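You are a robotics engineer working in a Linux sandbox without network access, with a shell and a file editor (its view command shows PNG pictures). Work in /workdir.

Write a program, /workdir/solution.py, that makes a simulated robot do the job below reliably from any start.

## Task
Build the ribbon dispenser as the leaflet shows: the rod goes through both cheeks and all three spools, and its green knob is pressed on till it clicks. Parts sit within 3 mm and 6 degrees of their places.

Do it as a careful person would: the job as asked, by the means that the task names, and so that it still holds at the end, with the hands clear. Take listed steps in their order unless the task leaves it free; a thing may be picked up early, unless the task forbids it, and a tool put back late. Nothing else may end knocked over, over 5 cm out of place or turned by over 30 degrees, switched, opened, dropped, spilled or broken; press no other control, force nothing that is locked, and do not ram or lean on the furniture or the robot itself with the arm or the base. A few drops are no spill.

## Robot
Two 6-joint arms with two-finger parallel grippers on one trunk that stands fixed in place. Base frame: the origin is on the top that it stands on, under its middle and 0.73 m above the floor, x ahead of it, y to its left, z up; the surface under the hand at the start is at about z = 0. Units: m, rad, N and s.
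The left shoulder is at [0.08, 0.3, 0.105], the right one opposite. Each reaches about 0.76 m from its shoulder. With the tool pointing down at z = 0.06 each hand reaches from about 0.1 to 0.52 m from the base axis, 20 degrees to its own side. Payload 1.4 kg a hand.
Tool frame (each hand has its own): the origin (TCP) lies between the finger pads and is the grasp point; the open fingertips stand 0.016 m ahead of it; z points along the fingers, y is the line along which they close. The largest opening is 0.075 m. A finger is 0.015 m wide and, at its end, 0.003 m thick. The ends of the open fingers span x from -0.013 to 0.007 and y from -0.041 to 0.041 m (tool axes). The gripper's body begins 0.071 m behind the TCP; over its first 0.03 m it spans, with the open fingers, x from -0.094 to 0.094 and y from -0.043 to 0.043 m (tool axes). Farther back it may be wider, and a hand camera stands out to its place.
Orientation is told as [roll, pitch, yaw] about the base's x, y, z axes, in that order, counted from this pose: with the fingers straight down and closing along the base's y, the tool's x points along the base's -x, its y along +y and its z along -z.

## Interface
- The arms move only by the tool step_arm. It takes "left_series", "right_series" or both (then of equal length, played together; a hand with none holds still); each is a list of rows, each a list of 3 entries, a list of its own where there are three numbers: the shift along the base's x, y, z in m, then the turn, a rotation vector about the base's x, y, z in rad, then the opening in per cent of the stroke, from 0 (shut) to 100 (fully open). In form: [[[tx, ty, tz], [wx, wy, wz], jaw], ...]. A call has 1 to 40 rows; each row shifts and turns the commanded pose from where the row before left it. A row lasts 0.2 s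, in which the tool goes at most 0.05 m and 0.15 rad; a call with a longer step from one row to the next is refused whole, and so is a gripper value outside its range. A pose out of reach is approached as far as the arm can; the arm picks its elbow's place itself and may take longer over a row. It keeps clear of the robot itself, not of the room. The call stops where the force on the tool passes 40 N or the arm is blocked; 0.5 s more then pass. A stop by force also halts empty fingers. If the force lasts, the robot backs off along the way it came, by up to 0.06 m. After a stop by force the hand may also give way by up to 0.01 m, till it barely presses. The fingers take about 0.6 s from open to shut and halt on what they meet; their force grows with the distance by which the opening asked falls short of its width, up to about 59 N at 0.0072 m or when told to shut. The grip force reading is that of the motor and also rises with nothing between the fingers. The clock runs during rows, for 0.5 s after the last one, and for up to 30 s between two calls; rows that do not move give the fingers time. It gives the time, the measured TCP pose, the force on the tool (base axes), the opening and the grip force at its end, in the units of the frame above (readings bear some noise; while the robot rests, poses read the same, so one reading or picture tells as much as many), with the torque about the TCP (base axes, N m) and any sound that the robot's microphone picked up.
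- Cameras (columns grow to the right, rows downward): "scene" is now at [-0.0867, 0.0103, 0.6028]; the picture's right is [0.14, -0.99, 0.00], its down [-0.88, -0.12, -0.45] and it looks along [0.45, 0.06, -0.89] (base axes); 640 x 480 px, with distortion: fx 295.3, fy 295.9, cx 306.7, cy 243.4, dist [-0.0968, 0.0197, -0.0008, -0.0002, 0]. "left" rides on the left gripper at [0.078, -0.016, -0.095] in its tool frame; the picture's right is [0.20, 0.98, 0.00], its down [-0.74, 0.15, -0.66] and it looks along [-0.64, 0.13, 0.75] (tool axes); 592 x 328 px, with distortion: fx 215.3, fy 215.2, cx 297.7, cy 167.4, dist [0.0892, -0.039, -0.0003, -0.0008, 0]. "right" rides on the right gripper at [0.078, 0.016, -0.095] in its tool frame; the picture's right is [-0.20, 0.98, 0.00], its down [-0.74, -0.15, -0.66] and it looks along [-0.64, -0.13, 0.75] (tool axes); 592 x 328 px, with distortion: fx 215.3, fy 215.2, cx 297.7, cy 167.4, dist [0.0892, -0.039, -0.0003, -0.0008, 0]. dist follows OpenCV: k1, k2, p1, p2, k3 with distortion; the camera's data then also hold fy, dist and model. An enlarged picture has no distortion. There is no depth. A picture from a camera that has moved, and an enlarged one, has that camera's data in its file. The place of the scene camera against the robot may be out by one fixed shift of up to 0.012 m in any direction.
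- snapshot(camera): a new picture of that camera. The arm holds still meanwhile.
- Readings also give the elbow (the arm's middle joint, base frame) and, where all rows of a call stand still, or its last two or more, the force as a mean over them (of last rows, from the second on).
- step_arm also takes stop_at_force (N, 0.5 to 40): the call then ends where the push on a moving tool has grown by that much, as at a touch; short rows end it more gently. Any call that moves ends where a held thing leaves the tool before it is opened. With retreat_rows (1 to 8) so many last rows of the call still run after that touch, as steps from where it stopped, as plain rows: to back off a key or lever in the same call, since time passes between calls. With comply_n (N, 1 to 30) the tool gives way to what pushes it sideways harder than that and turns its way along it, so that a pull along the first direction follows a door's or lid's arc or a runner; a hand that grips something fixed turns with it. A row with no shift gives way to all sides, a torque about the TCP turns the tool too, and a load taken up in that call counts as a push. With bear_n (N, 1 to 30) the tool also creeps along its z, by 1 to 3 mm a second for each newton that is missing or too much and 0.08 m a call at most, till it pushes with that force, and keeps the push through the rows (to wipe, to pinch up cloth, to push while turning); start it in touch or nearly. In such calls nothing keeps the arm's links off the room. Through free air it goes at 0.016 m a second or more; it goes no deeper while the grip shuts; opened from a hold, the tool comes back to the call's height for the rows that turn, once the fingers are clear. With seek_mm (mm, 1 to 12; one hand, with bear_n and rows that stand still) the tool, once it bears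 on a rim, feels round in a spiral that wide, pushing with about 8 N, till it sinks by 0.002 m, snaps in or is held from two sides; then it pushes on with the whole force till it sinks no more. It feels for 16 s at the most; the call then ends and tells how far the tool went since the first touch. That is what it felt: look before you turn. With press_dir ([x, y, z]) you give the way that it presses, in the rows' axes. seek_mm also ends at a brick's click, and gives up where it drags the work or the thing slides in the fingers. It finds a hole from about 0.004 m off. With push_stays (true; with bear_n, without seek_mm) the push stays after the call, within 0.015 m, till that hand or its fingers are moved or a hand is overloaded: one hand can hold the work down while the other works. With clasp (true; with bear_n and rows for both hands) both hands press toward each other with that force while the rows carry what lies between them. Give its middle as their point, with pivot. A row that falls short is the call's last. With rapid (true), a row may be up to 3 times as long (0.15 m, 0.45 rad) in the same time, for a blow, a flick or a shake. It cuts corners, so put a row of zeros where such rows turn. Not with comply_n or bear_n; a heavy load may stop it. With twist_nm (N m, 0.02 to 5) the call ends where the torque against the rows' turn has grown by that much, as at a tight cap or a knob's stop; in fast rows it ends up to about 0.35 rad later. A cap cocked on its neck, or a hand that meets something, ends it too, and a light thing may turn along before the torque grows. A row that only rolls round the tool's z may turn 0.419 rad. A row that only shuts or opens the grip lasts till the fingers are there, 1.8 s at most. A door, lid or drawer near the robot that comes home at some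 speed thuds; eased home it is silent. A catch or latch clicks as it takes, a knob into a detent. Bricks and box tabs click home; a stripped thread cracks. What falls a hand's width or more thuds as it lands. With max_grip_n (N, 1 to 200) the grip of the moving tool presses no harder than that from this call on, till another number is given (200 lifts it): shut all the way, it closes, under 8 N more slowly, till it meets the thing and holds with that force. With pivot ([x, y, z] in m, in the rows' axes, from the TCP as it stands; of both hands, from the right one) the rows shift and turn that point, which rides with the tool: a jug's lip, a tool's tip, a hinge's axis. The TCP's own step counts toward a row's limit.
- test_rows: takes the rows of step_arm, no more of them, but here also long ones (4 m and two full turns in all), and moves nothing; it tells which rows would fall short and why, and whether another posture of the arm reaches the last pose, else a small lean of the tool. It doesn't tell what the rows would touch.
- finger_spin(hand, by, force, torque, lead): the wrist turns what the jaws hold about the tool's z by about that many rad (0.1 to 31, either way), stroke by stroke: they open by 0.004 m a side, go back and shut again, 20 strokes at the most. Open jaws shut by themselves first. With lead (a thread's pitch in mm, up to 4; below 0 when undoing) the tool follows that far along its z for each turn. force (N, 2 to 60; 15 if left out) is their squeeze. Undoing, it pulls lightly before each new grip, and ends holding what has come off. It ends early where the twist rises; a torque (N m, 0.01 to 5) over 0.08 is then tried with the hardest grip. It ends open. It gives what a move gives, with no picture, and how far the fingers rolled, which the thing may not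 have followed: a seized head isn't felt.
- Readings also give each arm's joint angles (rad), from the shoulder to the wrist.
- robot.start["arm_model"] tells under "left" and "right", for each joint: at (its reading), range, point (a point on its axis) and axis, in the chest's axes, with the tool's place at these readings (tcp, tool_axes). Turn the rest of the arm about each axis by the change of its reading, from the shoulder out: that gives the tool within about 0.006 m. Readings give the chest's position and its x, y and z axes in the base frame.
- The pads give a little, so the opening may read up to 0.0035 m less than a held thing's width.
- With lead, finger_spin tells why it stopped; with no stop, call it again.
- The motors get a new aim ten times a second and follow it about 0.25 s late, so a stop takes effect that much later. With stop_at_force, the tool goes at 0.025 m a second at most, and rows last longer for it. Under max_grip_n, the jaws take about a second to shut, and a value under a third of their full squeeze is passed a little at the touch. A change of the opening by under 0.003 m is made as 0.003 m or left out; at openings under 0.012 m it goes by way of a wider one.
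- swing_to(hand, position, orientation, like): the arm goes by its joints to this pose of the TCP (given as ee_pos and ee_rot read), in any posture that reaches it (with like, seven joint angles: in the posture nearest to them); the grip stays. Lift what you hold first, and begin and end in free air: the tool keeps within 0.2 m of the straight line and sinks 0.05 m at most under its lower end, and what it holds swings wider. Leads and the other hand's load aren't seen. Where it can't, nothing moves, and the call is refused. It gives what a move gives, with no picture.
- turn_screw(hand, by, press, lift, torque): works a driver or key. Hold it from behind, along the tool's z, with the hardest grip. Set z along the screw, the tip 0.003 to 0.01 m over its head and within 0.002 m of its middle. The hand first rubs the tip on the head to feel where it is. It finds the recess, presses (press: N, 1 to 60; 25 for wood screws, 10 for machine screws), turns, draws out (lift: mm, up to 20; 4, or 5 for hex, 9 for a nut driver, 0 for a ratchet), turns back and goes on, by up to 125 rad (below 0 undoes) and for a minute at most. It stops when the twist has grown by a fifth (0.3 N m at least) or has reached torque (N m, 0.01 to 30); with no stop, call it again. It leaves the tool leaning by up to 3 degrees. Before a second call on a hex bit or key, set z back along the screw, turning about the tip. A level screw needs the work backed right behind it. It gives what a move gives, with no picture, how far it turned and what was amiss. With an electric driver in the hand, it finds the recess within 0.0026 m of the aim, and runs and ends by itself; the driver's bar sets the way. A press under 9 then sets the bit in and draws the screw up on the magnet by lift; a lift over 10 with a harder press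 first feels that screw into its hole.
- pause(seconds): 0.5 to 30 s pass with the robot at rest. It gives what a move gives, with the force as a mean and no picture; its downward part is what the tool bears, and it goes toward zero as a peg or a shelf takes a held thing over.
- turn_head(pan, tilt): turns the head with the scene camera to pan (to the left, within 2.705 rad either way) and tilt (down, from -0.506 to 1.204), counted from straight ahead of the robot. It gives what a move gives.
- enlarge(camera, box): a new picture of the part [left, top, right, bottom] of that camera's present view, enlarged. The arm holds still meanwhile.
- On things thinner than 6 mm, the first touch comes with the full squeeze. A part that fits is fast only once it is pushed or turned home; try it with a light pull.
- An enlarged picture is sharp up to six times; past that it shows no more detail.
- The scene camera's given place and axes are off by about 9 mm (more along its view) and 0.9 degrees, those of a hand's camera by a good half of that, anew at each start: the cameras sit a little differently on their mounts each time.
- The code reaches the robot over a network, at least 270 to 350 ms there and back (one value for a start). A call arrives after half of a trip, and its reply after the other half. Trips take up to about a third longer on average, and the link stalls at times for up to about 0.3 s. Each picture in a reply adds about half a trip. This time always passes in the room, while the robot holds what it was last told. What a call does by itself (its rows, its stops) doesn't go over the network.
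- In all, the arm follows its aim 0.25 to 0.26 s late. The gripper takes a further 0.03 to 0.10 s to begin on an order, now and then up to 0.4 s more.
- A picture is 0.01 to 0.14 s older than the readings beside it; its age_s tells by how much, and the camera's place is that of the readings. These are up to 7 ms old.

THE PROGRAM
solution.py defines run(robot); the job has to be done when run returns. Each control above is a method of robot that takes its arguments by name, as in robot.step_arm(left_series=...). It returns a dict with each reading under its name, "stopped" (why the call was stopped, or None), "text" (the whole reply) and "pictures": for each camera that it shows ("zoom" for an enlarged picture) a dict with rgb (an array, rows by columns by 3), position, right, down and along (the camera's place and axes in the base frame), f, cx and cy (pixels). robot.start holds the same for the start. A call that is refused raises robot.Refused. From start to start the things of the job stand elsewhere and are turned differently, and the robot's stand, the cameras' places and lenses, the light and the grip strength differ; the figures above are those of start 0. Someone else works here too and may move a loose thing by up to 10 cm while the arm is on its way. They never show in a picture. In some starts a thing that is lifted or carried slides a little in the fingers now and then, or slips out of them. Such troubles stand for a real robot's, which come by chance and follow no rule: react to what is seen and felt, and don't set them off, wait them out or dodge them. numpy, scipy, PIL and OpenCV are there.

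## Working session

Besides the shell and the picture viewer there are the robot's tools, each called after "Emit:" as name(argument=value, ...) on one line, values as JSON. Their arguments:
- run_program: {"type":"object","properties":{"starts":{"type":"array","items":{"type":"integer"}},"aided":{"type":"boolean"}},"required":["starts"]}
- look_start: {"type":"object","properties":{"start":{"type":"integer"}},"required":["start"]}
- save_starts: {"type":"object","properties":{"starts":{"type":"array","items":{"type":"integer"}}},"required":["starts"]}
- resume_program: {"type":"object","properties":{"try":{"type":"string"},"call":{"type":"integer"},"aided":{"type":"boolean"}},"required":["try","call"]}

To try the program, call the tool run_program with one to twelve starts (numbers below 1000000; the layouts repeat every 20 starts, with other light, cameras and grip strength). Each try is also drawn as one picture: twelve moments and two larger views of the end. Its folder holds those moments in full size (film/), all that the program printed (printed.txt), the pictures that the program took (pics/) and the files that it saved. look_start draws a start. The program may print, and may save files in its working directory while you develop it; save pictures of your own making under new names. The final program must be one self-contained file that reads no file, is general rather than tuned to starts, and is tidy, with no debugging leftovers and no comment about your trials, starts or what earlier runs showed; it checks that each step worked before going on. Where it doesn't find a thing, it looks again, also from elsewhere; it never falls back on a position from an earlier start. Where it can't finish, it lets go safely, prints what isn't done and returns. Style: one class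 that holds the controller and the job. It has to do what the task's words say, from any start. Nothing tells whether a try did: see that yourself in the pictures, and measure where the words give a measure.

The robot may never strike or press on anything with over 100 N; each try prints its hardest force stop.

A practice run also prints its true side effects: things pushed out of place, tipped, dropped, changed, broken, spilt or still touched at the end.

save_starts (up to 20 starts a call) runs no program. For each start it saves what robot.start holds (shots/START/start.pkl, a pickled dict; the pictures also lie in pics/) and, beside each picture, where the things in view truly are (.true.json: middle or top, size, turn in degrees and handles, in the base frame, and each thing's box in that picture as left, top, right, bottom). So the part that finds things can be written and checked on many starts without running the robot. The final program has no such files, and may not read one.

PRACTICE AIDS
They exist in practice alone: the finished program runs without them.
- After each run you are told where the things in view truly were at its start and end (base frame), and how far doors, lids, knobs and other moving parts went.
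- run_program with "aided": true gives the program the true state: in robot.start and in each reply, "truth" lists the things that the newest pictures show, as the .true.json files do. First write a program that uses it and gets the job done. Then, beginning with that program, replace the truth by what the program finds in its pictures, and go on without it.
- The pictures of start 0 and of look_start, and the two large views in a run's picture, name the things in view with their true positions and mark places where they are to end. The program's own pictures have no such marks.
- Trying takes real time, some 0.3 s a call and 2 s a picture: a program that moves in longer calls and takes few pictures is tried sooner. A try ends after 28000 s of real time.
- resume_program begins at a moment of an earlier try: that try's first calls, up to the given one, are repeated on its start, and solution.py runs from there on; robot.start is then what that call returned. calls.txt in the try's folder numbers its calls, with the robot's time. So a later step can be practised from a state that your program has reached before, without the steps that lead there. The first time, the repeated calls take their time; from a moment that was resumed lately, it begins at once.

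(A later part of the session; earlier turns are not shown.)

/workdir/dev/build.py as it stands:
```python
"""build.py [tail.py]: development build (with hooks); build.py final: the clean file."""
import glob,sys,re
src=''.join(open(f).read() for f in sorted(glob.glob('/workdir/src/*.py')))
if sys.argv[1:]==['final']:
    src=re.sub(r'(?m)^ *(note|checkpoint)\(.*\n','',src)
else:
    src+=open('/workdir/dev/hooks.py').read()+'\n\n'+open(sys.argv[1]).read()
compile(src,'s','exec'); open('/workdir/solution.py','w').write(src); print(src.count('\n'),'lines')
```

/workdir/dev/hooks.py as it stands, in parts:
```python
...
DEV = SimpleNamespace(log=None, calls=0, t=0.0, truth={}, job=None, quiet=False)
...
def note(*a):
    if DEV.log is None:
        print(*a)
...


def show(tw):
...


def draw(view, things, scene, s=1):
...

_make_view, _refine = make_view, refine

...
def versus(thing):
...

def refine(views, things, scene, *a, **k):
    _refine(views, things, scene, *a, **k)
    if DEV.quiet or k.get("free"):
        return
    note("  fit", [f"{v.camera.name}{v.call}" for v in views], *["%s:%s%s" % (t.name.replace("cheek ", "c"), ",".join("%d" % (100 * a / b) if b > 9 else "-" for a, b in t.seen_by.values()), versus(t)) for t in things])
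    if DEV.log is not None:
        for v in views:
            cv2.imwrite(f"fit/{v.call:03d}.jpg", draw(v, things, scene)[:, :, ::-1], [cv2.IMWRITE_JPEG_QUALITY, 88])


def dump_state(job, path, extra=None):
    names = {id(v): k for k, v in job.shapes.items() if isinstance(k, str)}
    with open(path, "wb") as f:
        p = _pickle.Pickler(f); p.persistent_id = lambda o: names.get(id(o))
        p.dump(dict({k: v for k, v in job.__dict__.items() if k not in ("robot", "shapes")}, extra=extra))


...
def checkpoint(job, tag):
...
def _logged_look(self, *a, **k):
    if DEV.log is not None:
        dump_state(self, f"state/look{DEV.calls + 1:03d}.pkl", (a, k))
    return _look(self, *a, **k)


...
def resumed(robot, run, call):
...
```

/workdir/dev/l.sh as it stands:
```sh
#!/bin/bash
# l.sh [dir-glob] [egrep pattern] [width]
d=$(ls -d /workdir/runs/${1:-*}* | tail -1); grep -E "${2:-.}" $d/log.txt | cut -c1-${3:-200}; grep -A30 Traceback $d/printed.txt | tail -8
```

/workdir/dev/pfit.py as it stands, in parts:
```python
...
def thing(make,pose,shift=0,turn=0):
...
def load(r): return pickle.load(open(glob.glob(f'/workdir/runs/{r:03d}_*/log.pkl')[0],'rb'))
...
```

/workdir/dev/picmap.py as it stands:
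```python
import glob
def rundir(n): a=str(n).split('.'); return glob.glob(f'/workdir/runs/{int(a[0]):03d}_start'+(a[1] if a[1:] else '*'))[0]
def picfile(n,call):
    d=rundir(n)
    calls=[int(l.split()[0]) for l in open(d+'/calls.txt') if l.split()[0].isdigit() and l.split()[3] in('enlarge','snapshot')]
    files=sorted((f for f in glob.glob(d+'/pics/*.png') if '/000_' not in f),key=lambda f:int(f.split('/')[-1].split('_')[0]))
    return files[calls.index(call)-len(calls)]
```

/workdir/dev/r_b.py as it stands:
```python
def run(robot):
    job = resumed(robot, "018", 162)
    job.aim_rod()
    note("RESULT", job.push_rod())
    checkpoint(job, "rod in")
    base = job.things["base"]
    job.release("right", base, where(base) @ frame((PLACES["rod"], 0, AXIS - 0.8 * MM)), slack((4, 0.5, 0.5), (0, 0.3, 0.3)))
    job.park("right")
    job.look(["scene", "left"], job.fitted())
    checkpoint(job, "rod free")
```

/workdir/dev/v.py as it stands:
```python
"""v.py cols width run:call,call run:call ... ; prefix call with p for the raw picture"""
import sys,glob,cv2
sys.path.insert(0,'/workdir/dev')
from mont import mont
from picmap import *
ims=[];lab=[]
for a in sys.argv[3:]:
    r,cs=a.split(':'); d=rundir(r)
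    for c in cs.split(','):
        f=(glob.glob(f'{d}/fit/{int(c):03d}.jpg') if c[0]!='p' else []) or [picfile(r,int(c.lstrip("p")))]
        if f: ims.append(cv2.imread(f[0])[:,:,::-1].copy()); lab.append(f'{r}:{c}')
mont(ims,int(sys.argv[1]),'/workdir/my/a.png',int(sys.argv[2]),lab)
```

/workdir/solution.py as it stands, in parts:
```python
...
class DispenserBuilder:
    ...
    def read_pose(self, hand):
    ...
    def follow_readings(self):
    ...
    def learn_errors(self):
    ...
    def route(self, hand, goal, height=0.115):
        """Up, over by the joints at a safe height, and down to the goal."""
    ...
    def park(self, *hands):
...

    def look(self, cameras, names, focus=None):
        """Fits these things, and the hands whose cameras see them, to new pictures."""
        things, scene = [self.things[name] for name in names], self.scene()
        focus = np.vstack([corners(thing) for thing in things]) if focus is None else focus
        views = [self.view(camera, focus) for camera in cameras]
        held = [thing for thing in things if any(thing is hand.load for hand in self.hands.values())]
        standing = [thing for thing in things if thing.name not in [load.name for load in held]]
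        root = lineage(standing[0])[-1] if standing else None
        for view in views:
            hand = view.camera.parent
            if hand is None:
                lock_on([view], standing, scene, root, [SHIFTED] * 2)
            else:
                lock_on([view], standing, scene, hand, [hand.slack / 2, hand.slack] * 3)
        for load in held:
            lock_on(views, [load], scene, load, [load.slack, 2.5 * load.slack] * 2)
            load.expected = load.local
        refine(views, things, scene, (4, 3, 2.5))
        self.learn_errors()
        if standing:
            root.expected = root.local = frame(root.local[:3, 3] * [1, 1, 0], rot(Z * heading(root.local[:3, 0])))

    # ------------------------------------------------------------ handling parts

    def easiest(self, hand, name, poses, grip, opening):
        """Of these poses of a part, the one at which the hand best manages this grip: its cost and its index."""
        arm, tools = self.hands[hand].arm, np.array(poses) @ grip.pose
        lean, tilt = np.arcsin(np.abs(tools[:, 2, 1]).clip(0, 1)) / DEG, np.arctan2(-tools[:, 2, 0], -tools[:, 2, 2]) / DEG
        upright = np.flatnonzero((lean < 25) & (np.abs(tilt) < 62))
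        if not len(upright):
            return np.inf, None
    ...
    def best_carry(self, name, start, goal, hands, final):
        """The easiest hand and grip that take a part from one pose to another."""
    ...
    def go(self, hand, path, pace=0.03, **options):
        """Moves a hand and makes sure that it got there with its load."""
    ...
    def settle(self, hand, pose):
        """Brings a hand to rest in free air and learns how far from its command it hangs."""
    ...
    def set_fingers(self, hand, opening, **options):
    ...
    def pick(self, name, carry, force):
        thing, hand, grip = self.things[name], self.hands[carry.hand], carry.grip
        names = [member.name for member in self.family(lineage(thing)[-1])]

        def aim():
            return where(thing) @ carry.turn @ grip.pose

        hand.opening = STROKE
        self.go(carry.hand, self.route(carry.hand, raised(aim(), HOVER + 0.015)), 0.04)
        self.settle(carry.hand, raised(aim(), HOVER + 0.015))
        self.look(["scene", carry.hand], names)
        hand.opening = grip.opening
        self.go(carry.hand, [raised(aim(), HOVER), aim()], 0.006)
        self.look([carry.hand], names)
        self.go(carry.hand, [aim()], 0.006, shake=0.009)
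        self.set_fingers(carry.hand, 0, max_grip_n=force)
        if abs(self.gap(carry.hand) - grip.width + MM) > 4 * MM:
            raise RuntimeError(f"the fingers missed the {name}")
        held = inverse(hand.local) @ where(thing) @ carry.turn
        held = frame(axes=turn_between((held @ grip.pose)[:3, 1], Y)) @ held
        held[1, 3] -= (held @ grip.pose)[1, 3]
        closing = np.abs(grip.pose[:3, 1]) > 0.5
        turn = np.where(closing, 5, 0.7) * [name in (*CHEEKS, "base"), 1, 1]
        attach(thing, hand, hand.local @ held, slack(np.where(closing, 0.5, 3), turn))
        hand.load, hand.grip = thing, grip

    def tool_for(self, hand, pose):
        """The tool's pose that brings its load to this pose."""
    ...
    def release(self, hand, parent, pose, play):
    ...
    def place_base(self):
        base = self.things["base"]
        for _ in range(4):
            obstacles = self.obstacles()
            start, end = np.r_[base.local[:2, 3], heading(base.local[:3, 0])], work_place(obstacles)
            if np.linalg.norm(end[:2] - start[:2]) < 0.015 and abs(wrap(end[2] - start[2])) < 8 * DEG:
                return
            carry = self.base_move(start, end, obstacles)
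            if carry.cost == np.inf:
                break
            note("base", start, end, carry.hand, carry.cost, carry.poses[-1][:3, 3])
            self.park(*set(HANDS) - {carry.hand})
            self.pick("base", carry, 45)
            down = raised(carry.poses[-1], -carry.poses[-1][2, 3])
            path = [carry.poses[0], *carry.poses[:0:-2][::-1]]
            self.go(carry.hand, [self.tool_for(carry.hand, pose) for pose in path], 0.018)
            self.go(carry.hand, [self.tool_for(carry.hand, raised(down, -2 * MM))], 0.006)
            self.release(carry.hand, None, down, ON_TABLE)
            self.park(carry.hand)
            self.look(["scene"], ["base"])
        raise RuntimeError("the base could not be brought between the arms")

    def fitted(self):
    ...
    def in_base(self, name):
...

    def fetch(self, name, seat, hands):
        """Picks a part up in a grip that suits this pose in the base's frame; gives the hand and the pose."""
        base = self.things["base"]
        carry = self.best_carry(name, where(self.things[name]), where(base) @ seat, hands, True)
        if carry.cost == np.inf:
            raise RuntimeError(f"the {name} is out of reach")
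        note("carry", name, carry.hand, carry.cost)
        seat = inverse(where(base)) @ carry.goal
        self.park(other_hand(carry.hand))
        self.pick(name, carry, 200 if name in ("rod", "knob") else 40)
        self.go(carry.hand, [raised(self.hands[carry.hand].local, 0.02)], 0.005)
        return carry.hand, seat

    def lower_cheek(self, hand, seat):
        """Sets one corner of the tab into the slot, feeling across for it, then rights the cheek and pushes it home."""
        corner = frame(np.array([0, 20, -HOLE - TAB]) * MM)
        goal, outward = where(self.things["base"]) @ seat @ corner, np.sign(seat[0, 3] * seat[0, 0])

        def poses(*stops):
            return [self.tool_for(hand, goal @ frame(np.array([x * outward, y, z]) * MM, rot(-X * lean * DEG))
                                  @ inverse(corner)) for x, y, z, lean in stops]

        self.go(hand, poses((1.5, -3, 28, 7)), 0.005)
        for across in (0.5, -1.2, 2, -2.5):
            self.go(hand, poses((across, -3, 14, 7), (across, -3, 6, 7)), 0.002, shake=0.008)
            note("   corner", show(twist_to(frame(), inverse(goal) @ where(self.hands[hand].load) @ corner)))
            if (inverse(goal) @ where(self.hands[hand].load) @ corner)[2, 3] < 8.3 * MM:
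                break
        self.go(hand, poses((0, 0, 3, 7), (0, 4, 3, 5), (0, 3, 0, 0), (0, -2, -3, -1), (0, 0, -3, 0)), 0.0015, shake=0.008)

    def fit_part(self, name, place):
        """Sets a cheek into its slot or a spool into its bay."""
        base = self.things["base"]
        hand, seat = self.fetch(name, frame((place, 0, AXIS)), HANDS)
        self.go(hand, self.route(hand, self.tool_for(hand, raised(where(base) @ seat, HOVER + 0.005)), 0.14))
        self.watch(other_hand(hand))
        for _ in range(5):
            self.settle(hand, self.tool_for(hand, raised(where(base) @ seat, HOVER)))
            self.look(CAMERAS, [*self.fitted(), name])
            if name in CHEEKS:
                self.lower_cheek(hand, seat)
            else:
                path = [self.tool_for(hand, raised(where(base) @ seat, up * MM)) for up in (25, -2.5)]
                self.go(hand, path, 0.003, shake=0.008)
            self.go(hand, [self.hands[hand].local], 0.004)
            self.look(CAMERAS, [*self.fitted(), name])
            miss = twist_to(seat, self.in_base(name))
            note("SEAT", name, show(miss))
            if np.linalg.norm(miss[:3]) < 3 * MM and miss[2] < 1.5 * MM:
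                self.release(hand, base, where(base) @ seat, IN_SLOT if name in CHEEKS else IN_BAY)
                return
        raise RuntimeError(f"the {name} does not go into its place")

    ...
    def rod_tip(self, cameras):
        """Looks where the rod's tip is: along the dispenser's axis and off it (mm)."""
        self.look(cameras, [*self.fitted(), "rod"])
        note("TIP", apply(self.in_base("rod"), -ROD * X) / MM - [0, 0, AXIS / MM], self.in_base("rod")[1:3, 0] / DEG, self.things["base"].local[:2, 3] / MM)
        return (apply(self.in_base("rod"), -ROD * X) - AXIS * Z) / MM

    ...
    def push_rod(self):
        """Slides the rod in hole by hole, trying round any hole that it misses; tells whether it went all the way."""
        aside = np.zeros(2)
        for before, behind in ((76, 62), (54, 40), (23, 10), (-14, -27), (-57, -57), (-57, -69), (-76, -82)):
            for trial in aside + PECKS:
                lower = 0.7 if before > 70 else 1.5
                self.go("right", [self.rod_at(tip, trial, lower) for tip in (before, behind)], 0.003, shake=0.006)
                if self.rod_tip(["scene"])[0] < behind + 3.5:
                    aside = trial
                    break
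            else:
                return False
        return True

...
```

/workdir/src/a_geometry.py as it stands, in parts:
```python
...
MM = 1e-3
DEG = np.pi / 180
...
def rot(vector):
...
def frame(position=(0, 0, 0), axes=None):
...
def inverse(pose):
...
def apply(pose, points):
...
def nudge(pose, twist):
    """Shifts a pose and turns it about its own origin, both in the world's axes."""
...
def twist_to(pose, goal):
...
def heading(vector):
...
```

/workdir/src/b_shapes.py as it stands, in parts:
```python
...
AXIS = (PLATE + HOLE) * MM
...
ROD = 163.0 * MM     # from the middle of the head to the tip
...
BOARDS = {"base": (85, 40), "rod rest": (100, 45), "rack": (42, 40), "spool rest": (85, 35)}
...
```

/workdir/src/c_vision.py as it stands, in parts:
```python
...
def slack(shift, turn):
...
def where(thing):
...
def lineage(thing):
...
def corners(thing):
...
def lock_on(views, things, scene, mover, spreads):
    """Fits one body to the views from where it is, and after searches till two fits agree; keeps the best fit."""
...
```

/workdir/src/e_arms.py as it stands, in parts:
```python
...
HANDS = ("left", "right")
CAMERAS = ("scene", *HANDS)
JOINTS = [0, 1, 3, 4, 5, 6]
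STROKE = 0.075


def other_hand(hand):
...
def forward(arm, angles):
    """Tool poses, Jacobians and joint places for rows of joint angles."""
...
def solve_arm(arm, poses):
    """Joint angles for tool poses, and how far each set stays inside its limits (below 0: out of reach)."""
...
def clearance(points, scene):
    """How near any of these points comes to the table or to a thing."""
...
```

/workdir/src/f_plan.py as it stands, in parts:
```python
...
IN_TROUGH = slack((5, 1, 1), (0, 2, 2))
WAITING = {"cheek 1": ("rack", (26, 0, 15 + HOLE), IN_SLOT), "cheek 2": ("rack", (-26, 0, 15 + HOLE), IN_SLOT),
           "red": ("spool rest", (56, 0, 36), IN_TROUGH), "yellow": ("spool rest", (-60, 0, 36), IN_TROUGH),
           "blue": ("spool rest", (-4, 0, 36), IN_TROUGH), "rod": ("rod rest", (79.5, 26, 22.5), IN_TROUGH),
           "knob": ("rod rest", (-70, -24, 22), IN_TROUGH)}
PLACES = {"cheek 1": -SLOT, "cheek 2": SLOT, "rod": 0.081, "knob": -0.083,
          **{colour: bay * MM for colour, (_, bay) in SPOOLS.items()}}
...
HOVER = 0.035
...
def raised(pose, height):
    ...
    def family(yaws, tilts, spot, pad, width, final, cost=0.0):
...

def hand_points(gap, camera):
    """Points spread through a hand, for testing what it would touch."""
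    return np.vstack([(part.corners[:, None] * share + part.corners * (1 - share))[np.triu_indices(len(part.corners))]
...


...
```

```bash
cd /workdir && ls shots/0 shots/0/pics; python3 - <<'E'
import json,glob
for s in range(20):
    T={}
    for f in glob.glob(f'shots/{s}/**/*.true.json',recursive=True):
        d=json.load(open(f)); d=d if isinstance(d,list) else d.get('things',d)
        for t in d: T[t['name']]=t
    def p(n):
        t=T.get(n)
        if not t: return n[:5]+' ?'
        c=t.get('centre') or t.get('middle'); return '%s(%d,%d,%d)'%(n.split()[0][:3]+n.split()[-1][:2],c[0]*1e3,c[1]*1e3,t.get('yaw',t.get('turn',0)))
    own=['dispenser base','slotted rack','spool rest','rod rest','end knob']
    oth=[t for n,t in T.items() if not any(k in n for k in ('dispenser','spool','rod rest','slotted rack','knob'))]
    oth.sort(key=lambda t:abs(t['centre'][1]))
    print(s,*[p(n) for n in own],'leaf(%d,%d)'%tuple(1e3*v for v in T['dispenser leaflet']['centre'][:2]) if 'dispenser leaflet' in T else '','|',*['%s(%d,%d,h%d)'%(t['name'][:9],t['centre'][0]*1e3,t['centre'][1]*1e3,t['foot_top_z'][1]*1e3) for t in oth[:2]])
E
```

```text
shots/0:
pics
start.pkl

shots/0/pics:
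000_left.json
000_left.png
000_left.true.json
000_right.json
000_right.png
000_right.true.json
000_scene.json
000_scene.png
000_scene.true.json
0 disba(227,-79,2) slott ? spore(357,121,-90) rodre(257,-253,-56) endkn(198,-208,130) leaf(531,-163) | lock wedg(180,265,h23) letter l (270,269,h23)
1 disba(187,53,-168) slora(263,225,-57) spore(371,175,-98) rodre(363,-120,-110) endkn(364,-46,77) leaf(593,59) | letter l (386,463,h23) lock wedg(296,472,h23)
2 disba(239,89,20) slora(266,239,-68) spore(385,226,-88) rodre(314,-140,-98) endkn(299,-67,89) leaf(556,45) | letter l (331,414,h23) letter a (309,483,h23)
3 disba(186,2,51) slora(183,183,-86) spore(335,221,-97) rodre(358,-167,-79) endkn(322,-102,107) leaf(524,41) | letter l (263,394,h23) letter t (159,458,h23)
4 disba(257,-7,53) slora(248,179,-84) spore(394,91,-84) rodre(319,-242,-70) endkn(273,-185,117)  | lock wedg(248,289,h23) letter l (338,296,h23)
5 disba(238,-103,35) slott ? spore(413,86,-78) rodre(308,-337,-79) endkn(271,-272,107)  | lock wedg(275,281,h23) letter l (365,283,h23)
6 disba(266,13,106) slora(237,188,-86) spore(408,92,-87) rodre(404,-207,-56) endkn(345,-163,131) leaf(601,-56) | lock wedg(248,357,h23) letter l (337,364,h23)
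7 disba(212,-48,-112) slott ? spool ? rodre(207,-329,-109) endkn(207,-255,78)  | letter l (312,240,h23) lock wedg(223,248,h23)
8 disba(192,-125,-30) slott ? spore(334,166,-82) rodre(375,-206,-78) endkn(337,-143,109)  | lock wedg(199,272,h23) letter l (289,281,h23)
9 disba(188,-15,134) slora(215,150,-73) spore(399,157,-90) rodre(409,-126,-73) endkn(366,-66,113) leaf(590,67) | lock wedg(237,349,h23) letter l (327,357,h23)
10 disba(185,-59,41) slora(275,151,-123) spore(406,274,-94) rodre(395,-198,-97) endkn(379,-126,90)  | letter l (390,392,h23) lock wedg(300,401,h23)
11 disba(108,113,4) slora(263,286,-116) spore(388,300,-93) rodre(404,-58,-72) endkn(360,1,114) leaf(584,121) | lock wedg(249,428,h23) letter l (338,435,h23)
12 disba(254,55,64) slora(285,228,-64) spore(399,232,-94) rodre(294,-193,-101) endkn(284,-120,86) leaf(588,99) | letter l (386,414,h23) lock wedg(296,424,h23)
13 disba(158,51,136) slora(305,106,-85) spool ? rodre(371,-364,-106) endkn(368,-290,80)  | lock wedg(275,252,h23) letter l (364,257,h23)
14 disba(133,-30,105) slora(156,189,-119) spore(338,165,-98) rodre(259,-302,-76) endkn(219,-239,110) leaf(546,-81) | lock wedg(205,321,h23) letter l (295,326,h23)
15 disba(216,-50,-116) slora(160,180,-115) spore(403,105,-95) rodre(370,-129,-100) endkn(359,-56,87) leaf(550,-64) | letter l (324,352,h23) lock wedg(234,358,h23)
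16 disba(251,34,92) slora(263,201,-72) spore(412,120,-77) rodre(421,-113,-83) endkn(389,-46,103) leaf(608,-71) | lock wedg(269,363,h23) letter l (359,367,h23)
17 disba(194,-47,149) slott ? spore(416,145,-96) rodre(299,-316,-81) endkn(264,-251,106) leaf(585,-135) | letter l (386,299,h23) lock wedg(297,305,h23)
18 disba(266,23,-3) slora(201,224,-123) spore(361,222,-102) rodre(236,-184,-72) endkn(191,-125,115) leaf(491,-100) | letter l (309,390,h23) letter a (296,462,h23)
19 disba(235,-37,85) slora(271,221,-81) spore(400,152,-104) rodre(388,-193,-98) endkn(374,-120,89)  | letter l (368,325,h23) lock wedg(278,328,h23)
```

```bash
cd /workdir && python3 - <<'E'
s=open('src/g_control.py').read()

# look: only the hands whose cameras are used are free
old=s[s.index('    def look(self, cameras'):s.index('    # ------------------------------------------------------------ handling parts')]
new='''    def look(self, cameras, root, *held):
        """Fits a thing with all that it bears, the held parts and the hands whose cameras are used to new pictures."""
        standing, scene = self.family(root), self.scene()
        things = standing + list(held)
        views = [self.view(camera, np.vstack([corners(thing) for thing in things])) for camera in cameras]
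        hands = [view.camera.parent for view in views if view.camera.parent is not None]
        for view in views:
            hand = view.camera.parent
            if hand is None:
                lock_on([view], standing, scene, root, [3 * root.slack] * 2)
            else:
                lock_on([view], standing, scene, hand, [hand.slack / 2, hand.slack] * 3)
        for load in held:
            lock_on(views, [load], scene, load, [load.slack, 2.5 * load.slack] * 2)
            load.expected = load.local
        refine(views, things, scene, (4, 3, 2.5), things + hands)
        note(fit_report(views, things, scene))
        self.learn_errors()
        if root.name in BOARDS:
            root.local = frame(root.local[:3, 3] * [1, 1, 0], rot(Z * heading(root.local[:3, 0])))
        root.expected = root.local

'''
s=s.replace(old,new)
s=s.replace('''        names = [member.name for member in self.family(lineage(thing)[-1])]
''','''        root = lineage(thing)[-1]
''').replace('self.look(["scene", carry.hand], names)','self.look(["scene", carry.hand], root)').replace('self.look([carry.hand], names)','self.look([carry.hand], root)')
s=s.replace('self.look(["scene"], ["base"])','self.look(["scene"], base)').replace('self.look(CAMERAS, [*self.fitted(), name])','self.look(CAMERAS, base, self.things[name])')
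s=s.replace('self.look(cameras, [*self.fitted(), "rod"])','self.look(cameras, self.things["base"], self.things["rod"])')

old=s[s.index('    def fetch(self'):s.index('    def lower_cheek')]
new='''    def stations(self, name):
        """Free places where a part can be put down for a new grip: its holder there and its pose."""
        others = [thing for thing in self.things.values() if thing.name != name]
        points = np.vstack([part.corners for part in self.shapes[name].solids])
        for holder, place in holder_places(name):
            pose = where(self.things[holder]) @ place
            if clearance(apply(pose, points), [thing for thing in others if thing.name != holder]) > 2 * MM:
                yield self.things[holder], pose

    def lift(self, name, carry):
        self.park(other_hand(carry.hand))
        self.pick(name, carry, 200 if name in ("rod", "knob") else 40)
        self.go(carry.hand, [raised(self.hands[carry.hand].local, 0.02)], 0.005)

    def set_down(self, hand, holder, pose):
        load = self.hands[hand].load
        place = inverse(where(holder)) @ pose
        self.go(hand, self.route(hand, self.tool_for(hand, raised(pose, HOVER)), 0.13))
        self.settle(hand, self.tool_for(hand, raised(pose, HOVER - 0.01)))
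        self.look(["scene", hand], holder, load)
        pose = where(holder) @ place
        self.go(hand, [self.tool_for(hand, raised(pose, up * MM)) for up in (20, -1.5)], 0.003, shake=0.008)
        self.release(hand, holder, pose, IN_TROUGH)

    def bring_near(self, name, goal, hands):
        """Puts a part where one of these hands can take it in a grip that suits its goal."""
        start, plans = where(self.things[name]), []
        for holder, pose in self.stations(name):
            onward = self.best_carry(name, pose, goal, hands, True)
            if onward.cost < np.inf:
                carry = self.best_carry(name, start, pose, HANDS, False)
                plans.append((carry.cost + onward.cost, carry, holder))
        cost, carry, holder = min(plans, key=lambda plan: plan[0], default=(np.inf, None, None))
        if cost == np.inf:
            raise RuntimeError(f"the {name} is out of reach")
        note("station", name, carry.hand, cost, holder.name, carry.goal[:3, 3] / MM, [round(plan[0], 1) for plan in plans])
        self.lift(name, carry)
        self.set_down(carry.hand, holder, carry.goal)

    def fetch(self, name, seat, hands):
        """Picks a part up in a grip that suits this pose in the base's frame; gives the hand and the pose."""
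        base = self.things["base"]
        for _ in range(3):
            carry = self.best_carry(name, where(self.things[name]), where(base) @ seat, hands, True)
            if carry.cost < np.inf:
                note("carry", name, carry.hand, carry.cost)
                seat = inverse(where(base)) @ carry.goal
                self.lift(name, carry)
                return carry.hand, seat
            self.bring_near(name, where(base) @ seat, hands)
        raise RuntimeError(f"the {name} cannot be taken in a grip that suits its place")

'''
s=s.replace(old,new)
s=s.replace('''        aside = np.zeros(2)
        for before''','''        aside, self.things["rod"].slack = np.zeros(2), slack((2, 0.7, 0), (0, 0, 0.5))
        for before''')
s+='''
    def knob_at(self, gap, aside=(0, 0)):
        """The left tool's pose that holds the knob's mouth this far before the rod's tip, and aside (mm)."""
        tip = apply(self.in_base("rod"), -ROD * X)
        place = frame(tip + np.array([-11 - gap, *aside]) * MM, self.hands["left"].roll)
        return self.tool_for("left", where(self.things["base"]) @ place)

    def knob_gap(self, cameras):
        """Looks where the rod's tip is from the knob's mouth (mm)."""
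        self.look(cameras, self.things["base"], self.things["rod"], self.things["knob"])
        note("KNOB", apply(self.in_base("rod"), -ROD * X) / MM - [0, 0, AXIS / MM], apply(self.in_base("knob"), 11 * MM * X) / MM - [0, 0, AXIS / MM], self.in_base("knob")[1:3, 0] / DEG, self.things["base"].local[:2, 3] / MM)
        return (apply(self.in_base("rod"), -ROD * X) - apply(self.in_base("knob"), 11 * MM * X)) / MM

    def squeeze(self):
        along = where(self.things["base"])[:3, 0]
        starts = {name: self.read_pose(name) for name in HANDS}
        for force in np.arange(2, 36, 2.0):
            series = {}
            for name, hand in self.hands.items():
                moved = twist_to(starts[name], self.read_pose(name))
                goal = nudge(starts[name], np.r_[along * (moved[:3] @ along) * (name == "left"), 0, 0, 0])
                angles = solve_arm(hand.arm, goal)[0]
                pose, jacobian, _ = forward(hand.arm, angles)
                torque = jacobian[0, :3].T @ along * force * hand.side
                command = forward(hand.arm, angles + torque / STIFFNESS)[0][0]
                step = twist_to(hand.command, command) / 3
                series[name + "_series"] = [[step[:3].tolist(), step[3:].tolist(), 0]] * 3 + [[[0, 0, 0], [0, 0, 0], 0]] * 2
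                hand.command = command
            self.reading = self.robot.step_arm(**series)
            self.follow_readings()
            note("PRESS", force, *[show(twist_to(starts[name], self.read_pose(name))) for name in HANDS])
            if "click" in self.reading["text"] or max(np.linalg.norm(twist_to(starts[name], self.read_pose(name))[3:]) for name in HANDS) > 0.1:
                break

    def press_knob(self):
        rod = self.things["rod"]
        _, seat = self.fetch("knob", frame((PLACES["knob"] - 0.025, 0, AXIS)), ["left"])
        self.hands["left"].roll = seat[:3, :3]
        self.go("left", self.route("left", self.knob_at(30)))
        self.pick("rod", self.best_carry("rod", where(rod), where(rod), ["right"], True), 200)
        rod.slack = slack((2, 0.7, 0), (0, 0.3, 0.5))
        short = self.in_base("rod")[0, 3] - PLACES["rod"]
        self.go("right", [nudge(self.hands["right"].local, np.r_[-short * where(rod)[:3, 0], 0, 0, 0])], 0.002, shake=0.005)
        for gap in (15, 4, 4, 4):
            self.settle("left", self.knob_at(gap))
            if np.linalg.norm(self.knob_gap(["scene", "left"])[1:]) < 1.2 and gap < 10:
                break
        checkpoint(self, "knob aimed")
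        self.go("left", [self.knob_at(3), self.knob_at(-6)], 0.002, shake=0.006)
        self.knob_gap(["scene", "left"])
        checkpoint(self, "knob on")
        self.squeeze()
        self.knob_gap(["scene", "left"])
'''
open('src/g_control.py','w').write(s)

s=open('src/e_arms.py').read()
s=s.replace("STROKE = 0.075\n","STROKE = 0.075\nSTIFFNESS = np.array([80, 80, 80, 16, 16, 16])     # of the joints, N m / rad\n")
open('src/e_arms.py','w').write(s)

s=open('src/f_plan.py').read()
s=s.replace('''def hand_points(''','''def holder_places(name):
    """Poses on the holders in which a part lies still."""
    holder, place, _ = WAITING[name]
    places = [(holder, place, 0)]
    if name == "knob":
        places += [("spool rest", (x, 0, 16), yaw) for x in (-65, -30, 0, 30, 65) for yaw in (0, 180)]
        places += [("rack", (x, 0, 26.2), yaw) for x in (-26, 26) for yaw in (90, -90)]
    return [(holder, frame(np.array(place) * MM, rot(Z * yaw * DEG))) for holder, place, yaw in places]


def hand_points(''')
open('src/f_plan.py','w').write(s)

s=open('dev/hooks.py').read()
old=s[s.index('def refine(views'):s.index('def dump_state')]
new='''def fit_report(views, things, scene):
    if DEV.log is not None:
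        for v in views:
            cv2.imwrite(f"fit/{v.call:03d}.jpg", draw(v, things, scene)[:, :, ::-1], [cv2.IMWRITE_JPEG_QUALITY, 88])
    return " ".join(["  fit", ",".join(f"{v.camera.name[0]}{v.call}" for v in views), *["%s:%s%s" % (t.name.replace("cheek ", "c"), ",".join("%d" % (100 * a / b) if b > 9 else "-" for a, b in t.seen_by.values()), versus(t)) for t in things]])


'''
s=s.replace(old,new).replace("_make_view, _refine = make_view, refine","_make_view = make_view")
s=s.replace('''dump_state(self, f"state/look{DEV.calls + 1:03d}.pkl", (a, k))''','''dump_state(self, f"state/look{DEV.calls + 1:03d}.pkl", (a, k))''')
open('dev/hooks.py','w').write(s)
open('dev/r_b.py','w').write('''def run(robot):
    job = resumed(robot, "020", 190)
    job.press_knob()
''')
E
python3 dev/build.py dev/r_b.py; tail -3 runs/020_start32/calls.txt | cut -c1-200; ls -la runs/020_start32/state | head -5
```

```text
1513 lines
188 428.1 s step_arm
189 428.4 s enlarge
190 428.8 s enlarge
total 133784
drwxr-xr-x 2 agent agent     4096 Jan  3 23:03 .
drwxr-xr-x 6 agent agent     4096 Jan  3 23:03 ..
-rw-r--r-- 1 agent agent 11414261 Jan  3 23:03 184.pkl
-rw-r--r-- 1 agent agent 11414755 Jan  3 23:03 190.pkl
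```

```bash
cd /workdir && python3 - <<'E'
s=open('dev/hooks.py').read()
s=s.replace('''def dump_state(job, path, extra=None):
''','''def dump_state(job, path, extra=None):
    for v in job.stand.views:
        v.layers.clear(); v.smooth = v.rgb = None
''')
open('dev/hooks.py','w').write(s)
E
python3 dev/build.py dev/r_b.py; df -h /workdir | tail -1; du -sh runs
```

```text
1515 lines
/dev/vda        252G  3.2G   78G   4% /
1.7G	runs
```

Emit:
resume_program(try="020_start32", call=190, aided=true)

```text
start 32: the program crashed; ended at 446 s after 8 calls; force stops 0; side effects: rb rod rest is still touched; picture: runs/021_start32/film.png
truly, at the start (base frame, m): dispenser base middle [0.254, 0.055, 0.018], turned 64.0 degrees; red ribbon spool middle [0.395, 0.176, 0.036], turned 86.0 degrees; yellow ribbon spool middle [0.404, 0.291, 0.036], turned 86.0 degrees; blue ribbon spool middle [0.4, 0.236, 0.036], turned 86.0 degrees; dispenser cheek middle [0.261, 0.217, 0.037], turned 26.0 degrees; dispenser cheek middle [0.308, 0.239, 0.037], turned 26.0 degrees; dispenser rod middle [0.318, -0.201, 0.023], turned -97.0 degrees; end knob middle [0.284, -0.12, 0.022], turned 86.0 degrees; spool rest middle [0.399, 0.232, 0.009], turned -94.0 degrees; letter l type block middle [0.386, 0.414, 0.012], turned -84.0 degrees; slotted rack middle [0.285, 0.228, 0.008], turned -64.0 degrees; lock wedge middle [0.296, 0.424, 0.011], turned -86.0 degrees; rod rest middle [0.294, -0.193, 0.012], turned -101.0 degrees; letter a type block middle [0.373, 0.486, 0.012], turned -80.0 degrees; letter t type block middle [0.293, 0.495, 0.012], turned -105.0 degrees; dispenser leaflet middle [0.588, 0.099, 0.133], turned -99.0 degrees
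truly, at the end (base frame, m): dispenser base middle [0.22, 0.021, 0.018], turned -90.0 degrees; red ribbon spool middle [0.221, 0.055, 0.048], turned 1.0 degrees; yellow ribbon spool middle [0.22, 0.015, 0.048], turned 180.0 degrees; blue ribbon spool middle [0.22, -0.019, 0.048], turned 0.0 degrees; dispenser cheek middle [0.22, -0.045, 0.04], turned 90.0 degrees; dispenser cheek middle [0.22, 0.087, 0.04], turned 90.0 degrees; dispenser rod middle [0.22, 0.011, 0.048], turned -1.0 degrees; end knob middle [0.283, -0.12, 0.022], turned -9.0 degrees; rod rest middle [0.293, -0.193, 0.012], turned -101.0 degrees; slotted rack middle [0.285, 0.228, 0.008], turned -64.0 degrees; spool rest middle [0.399, 0.232, 0.009], turned -94.0 degrees; dispenser leaflet middle [0.588, 0.099, 0.133], turned -99.0 degrees
Traceback (most recent call last):
  File "solution.py", line 1515, in run
    job.press_knob()
    ~~~~~~~~~~~~~~^^
  File "solution.py", line 1351, in press_knob
    _, seat = self.fetch("knob", frame((PLACES["knob"] - 0.025, 0, AXIS)), ["left"])
              ~~~~~~~~~~^^^^^^^^^^^^^^^^^^^^^^^^^^^^^^^^^^^^^^^^^^^^^^^^^^^^^^^^^^^^
  File "solution.py", line 1230, in fetch
    self.lift(name, carry)
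    ~~~~~~~~~^^^^^^^^^^^^^
  File "solution.py", line 1194, in lift
    self.pick(name, carry, 200 if name in ("rod", "knob") else 40)
    ~~~~~~~~~^^^^^^^^^^^^^^^^^^^^^^^^^^^^^^^^^^^^^^^^^^^^^^^^^^^^^
  File "solution.py", line 1102, in pick
    raise RuntimeError(f"the fingers missed the {name}")
RuntimeError: the fingers missed the knob
```

```bash
cd /workdir && dev/l.sh 021 'step|fit|KNOB|PRESS|CHECK|carry|station' 260
```

```text
[190 0] carry knob left 3.7720189252211245e-05
[191 433]   step 17  l [ 278.9 -129.1   95.5] F[ 0.3 -0.9  1.3] g74.9/0 
[192 436]   step 6  l [ 276.  -128.1   90.1] F[ 0.5 -0.7  1.3] g74.9/0 
[194 436]   fit s193,l194 rod rest:96,86(-1.0 -0.4 0.0 y-0.2) knob:0,55(-0.9 -1.5 -0.6)
[195 440]   step 8  l [ 274.2 -132.5   54.3] F[ 0.9 -1.   1.6] g45.8/0 
[196 440]   fit l196 rod rest:63(-1.2 -0.4 -0.0 y-0.1) knob:30(-1.5 -1.9 -0.3)
[197 444]   step 6  l [ 270.9 -133.6   51.9] F[-1.6  2.7 -0.2] g45.8/0 
[198 446]   step 1 {'max_grip_n': 200} l [ 270.9 -133.2   51.5] F[ 0.1  0.4 -0.2] g30.8/51 
    self.lift(name, carry)
    ~~~~~~~~~^^^^^^^^^^^^^
  File "solution.py", line 1194, in lift
    self.pick(name, carry, 200 if name in ("rod", "knob") else 40)
    ~~~~~~~~~^^^^^^^^^^^^^^^^^^^^^^^^^^^^^^^^^^^^^^^^^^^^^^^^^^^^^
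  File "solution.py", line 1102, in pick
    raise RuntimeError(f"the fingers missed the {name}")
RuntimeError: the fingers missed the knob
```

```bash
cd /workdir && dev/l.sh 021 'hand|sag|lock' 260 | head -12; python3 dev/v.py 2 640 021:193,194,196,p198
```

```text
[192 436]    sag (0.5 -0.3 -4.0 | 0.0 -0.0 -0.1) miss (0.4 0.2 -1.7 | -0.1 0.2 0.0)
[194 436]    lock rod rest [318, 317]
[194 436]    lock left hand [329, 328, 117]
[194 436]    hand left (2.0 3.6 -6.5 | 1.6 0.2 -0.5) error (10.6 16.3 -17.0 | 5.1 0.2 -2.7) [1.011, 0.452, 1.484, 0.658, 1.155, -0.599]
[196 440]    lock left hand [172, 172, 172, 171, 171, 171, 171]
[196 440]    hand left (1.6 0.2 0.5 | -0.0 0.1 0.2) error (11.9 17.2 -17.2 | 5.2 0.1 -2.4) [1.018, 0.459, 1.639, 0.449, 1.155, -0.569]
    self.lift(name, carry)
    ~~~~~~~~~^^^^^^^^^^^^^
  File "solution.py", line 1194, in lift
    self.pick(name, carry, 200 if name in ("rod", "knob") else 40)
    ~~~~~~~~~^^^^^^^^^^^^^^^^^^^^^^^^^^^^^^^^^^^^^^^^^^^^^^^^^^^^^
  File "solution.py", line 1102, in pickTraceback (most recent call last):
  File "/workdir/dev/v.py", line 10, in <module>
    f=(glob.glob(f'{d}/fit/{int(c):03d}.jpg') if c[0]!='p' else []) or [picfile(r,int(c.lstrip("p")))]
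                                                                        ~~~~~~~^^^^^^^^^^^^^^^^^^^^^^
  File "/workdir/dev/picmap.py", line 7, in picfile
    return files[calls.index(call)-len(calls)]
                 ~~~~~~~~~~~^^^^^^
ValueError: 198 is not in list
```

View /workdir/my/a.png

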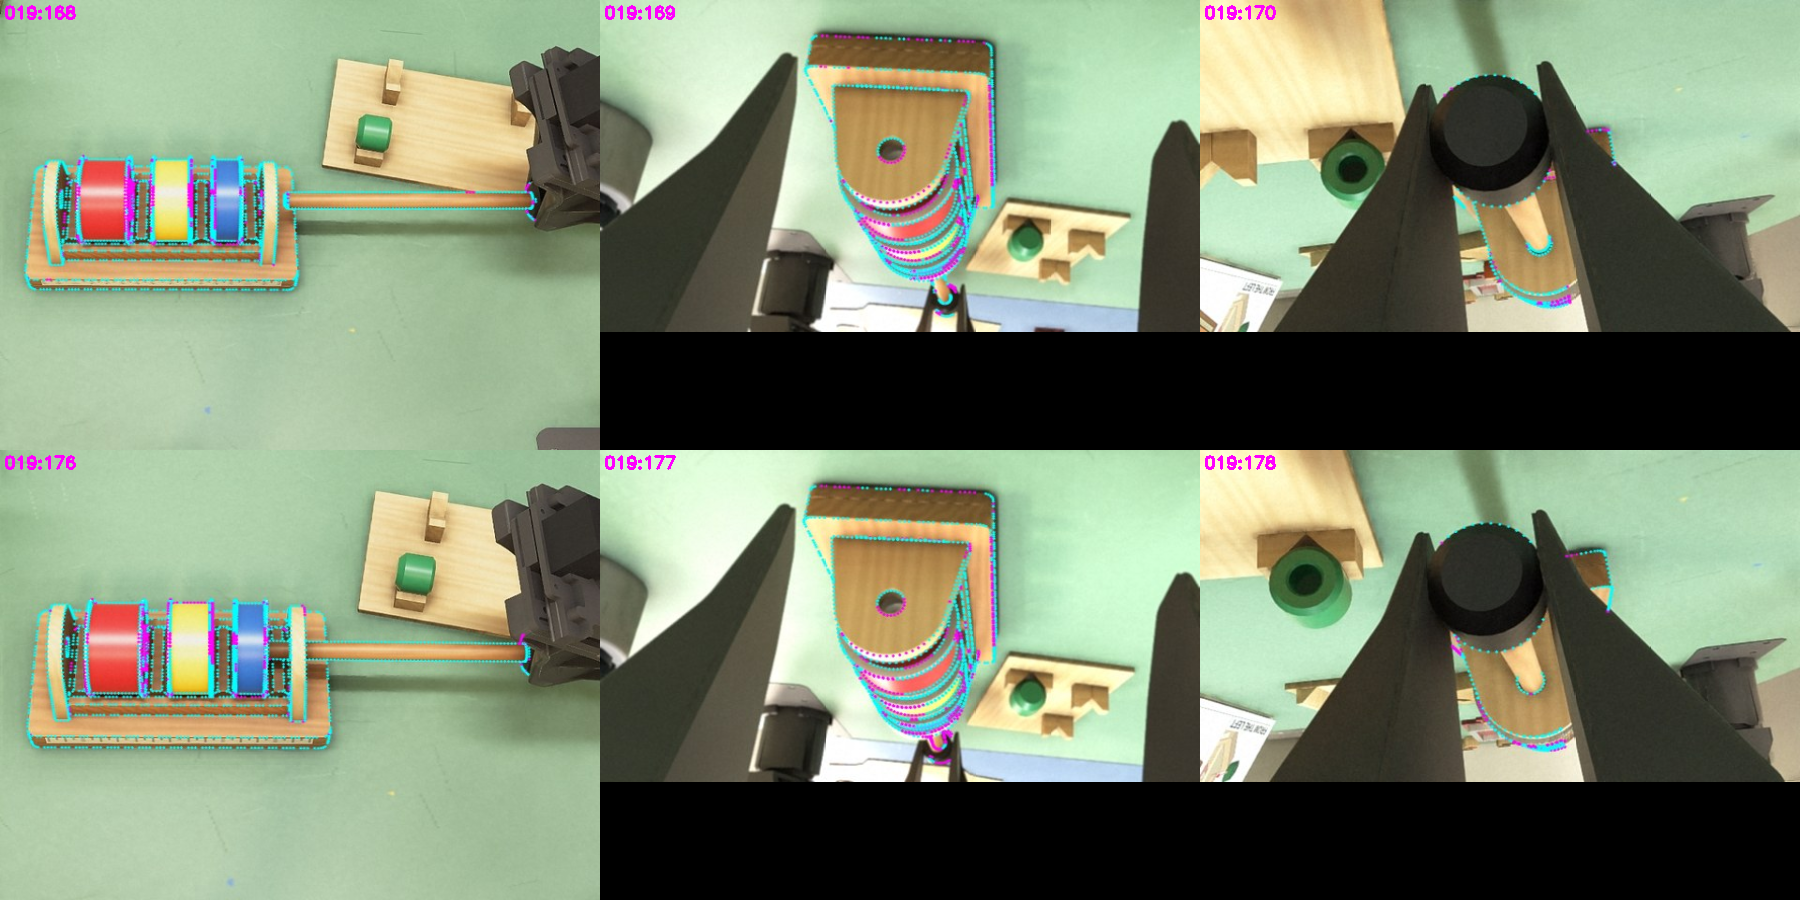

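```bash
cd /workdir && rm -f my/a.png; python3 dev/v.py 2 640 021:194,196
```

```text
(no output)
```

View /workdir/my/a.png

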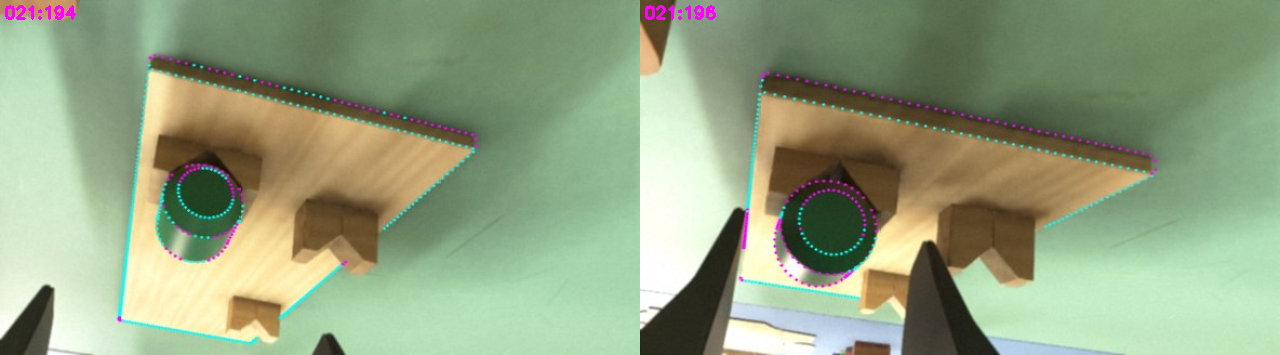

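```bash
cd /workdir && python3 - <<'E'
s=open('src/g_control.py').read()
old=s[s.index('        hand.opening = grip.opening\n'):s.index('        self.set_fingers(carry.hand, 0, max_grip_n')]
new='''        hand.opening, above = grip.opening, 4 * MM * (name == "knob")
        self.go(carry.hand, [raised(aim(), HOVER), raised(aim(), above)], 0.006)
        self.look([carry.hand], root)
        self.go(carry.hand, [raised(aim(), above)], 0.006, shake=0.009)
        if above:
            self.set_fingers(carry.hand, grip.width + 3 * MM)
            self.go(carry.hand, [aim()], 0.002, shake=0.004)
'''
s=s.replace(old,new)
open('src/g_control.py','w').write(s)
s=open('src/f_plan.py').read()
s=s.replace('''        places += [("spool rest", (x, 0, 16), yaw) for x in (-65, -30, 0, 30, 65) for yaw in (0, 180)]\n''','')
open('src/f_plan.py','w').write(s)
E
python3 dev/build.py dev/r_b.py
```

```text
1517 lines
```

Emit:
resume_program(try="020_start32", call=190, aided=true)

```text
start 32: the program ran to its end; ended at 525 s after 49 calls; force stops 0; side effects: rb rod is still touched; rb knob is still touched; picture: runs/022_start32/film.png
truly, at the start (base frame, m): dispenser base middle [0.254, 0.055, 0.018], turned 64.0 degrees; red ribbon spool middle [0.395, 0.176, 0.036], turned 86.0 degrees; yellow ribbon spool middle [0.404, 0.291, 0.036], turned 86.0 degrees; blue ribbon spool middle [0.4, 0.236, 0.036], turned 86.0 degrees; dispenser cheek middle [0.261, 0.217, 0.037], turned 26.0 degrees; dispenser cheek middle [0.308, 0.239, 0.037], turned 26.0 degrees; dispenser rod middle [0.318, -0.201, 0.023], turned -97.0 degrees; end knob middle [0.284, -0.12, 0.022], turned 86.0 degrees; spool rest middle [0.399, 0.232, 0.009], turned -94.0 degrees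; letter l type block middle [0.386, 0.414, 0.012], turned -84.0 degrees; slotted rack middle [0.285, 0.228, 0.008], turned -64.0 degrees; lock wedge middle [0.296, 0.424, 0.011], turned -86.0 degrees; rod rest middle [0.294, -0.193, 0.012], turned -101.0 degrees; letter a type block middle [0.373, 0.486, 0.012], turned -80.0 degrees; letter t type block middle [0.293, 0.495, 0.012], turned -105.0 degrees; dispenser leaflet middle [0.588, 0.099, 0.133], turned -99.0 degrees
truly, at the end (base frame, m): dispenser base middle [0.22, 0.021, 0.018], turned -90.0 degrees; red ribbon spool middle [0.22, 0.055, 0.048], turned -91.0 degrees; yellow ribbon spool middle [0.219, 0.015, 0.049], turned -91.0 degrees; blue ribbon spool middle [0.219, -0.019, 0.049], turned -29.0 degrees; dispenser cheek middle [0.218, -0.044, 0.045], turned 90.0 degrees; dispenser cheek middle [0.22, 0.088, 0.041], turned 90.0 degrees; dispenser rod middle [0.218, 0.014, 0.051], turned 66.0 degrees; end knob middle [0.217, 0.112, 0.043], turned 86.0 degrees; slotted rack middle [0.285, 0.228, 0.008], turned -64.0 degrees; rod rest middle [0.293, -0.193, 0.012], turned -101.0 degrees; spool rest middle [0.399, 0.232, 0.009], turned -94.0 degrees; lock wedge middle [0.296, 0.424, 0.011], turned -86.0 degrees; dispenser leaflet middle [0.588, 0.099, 0.133], turned -99.0 degrees
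```

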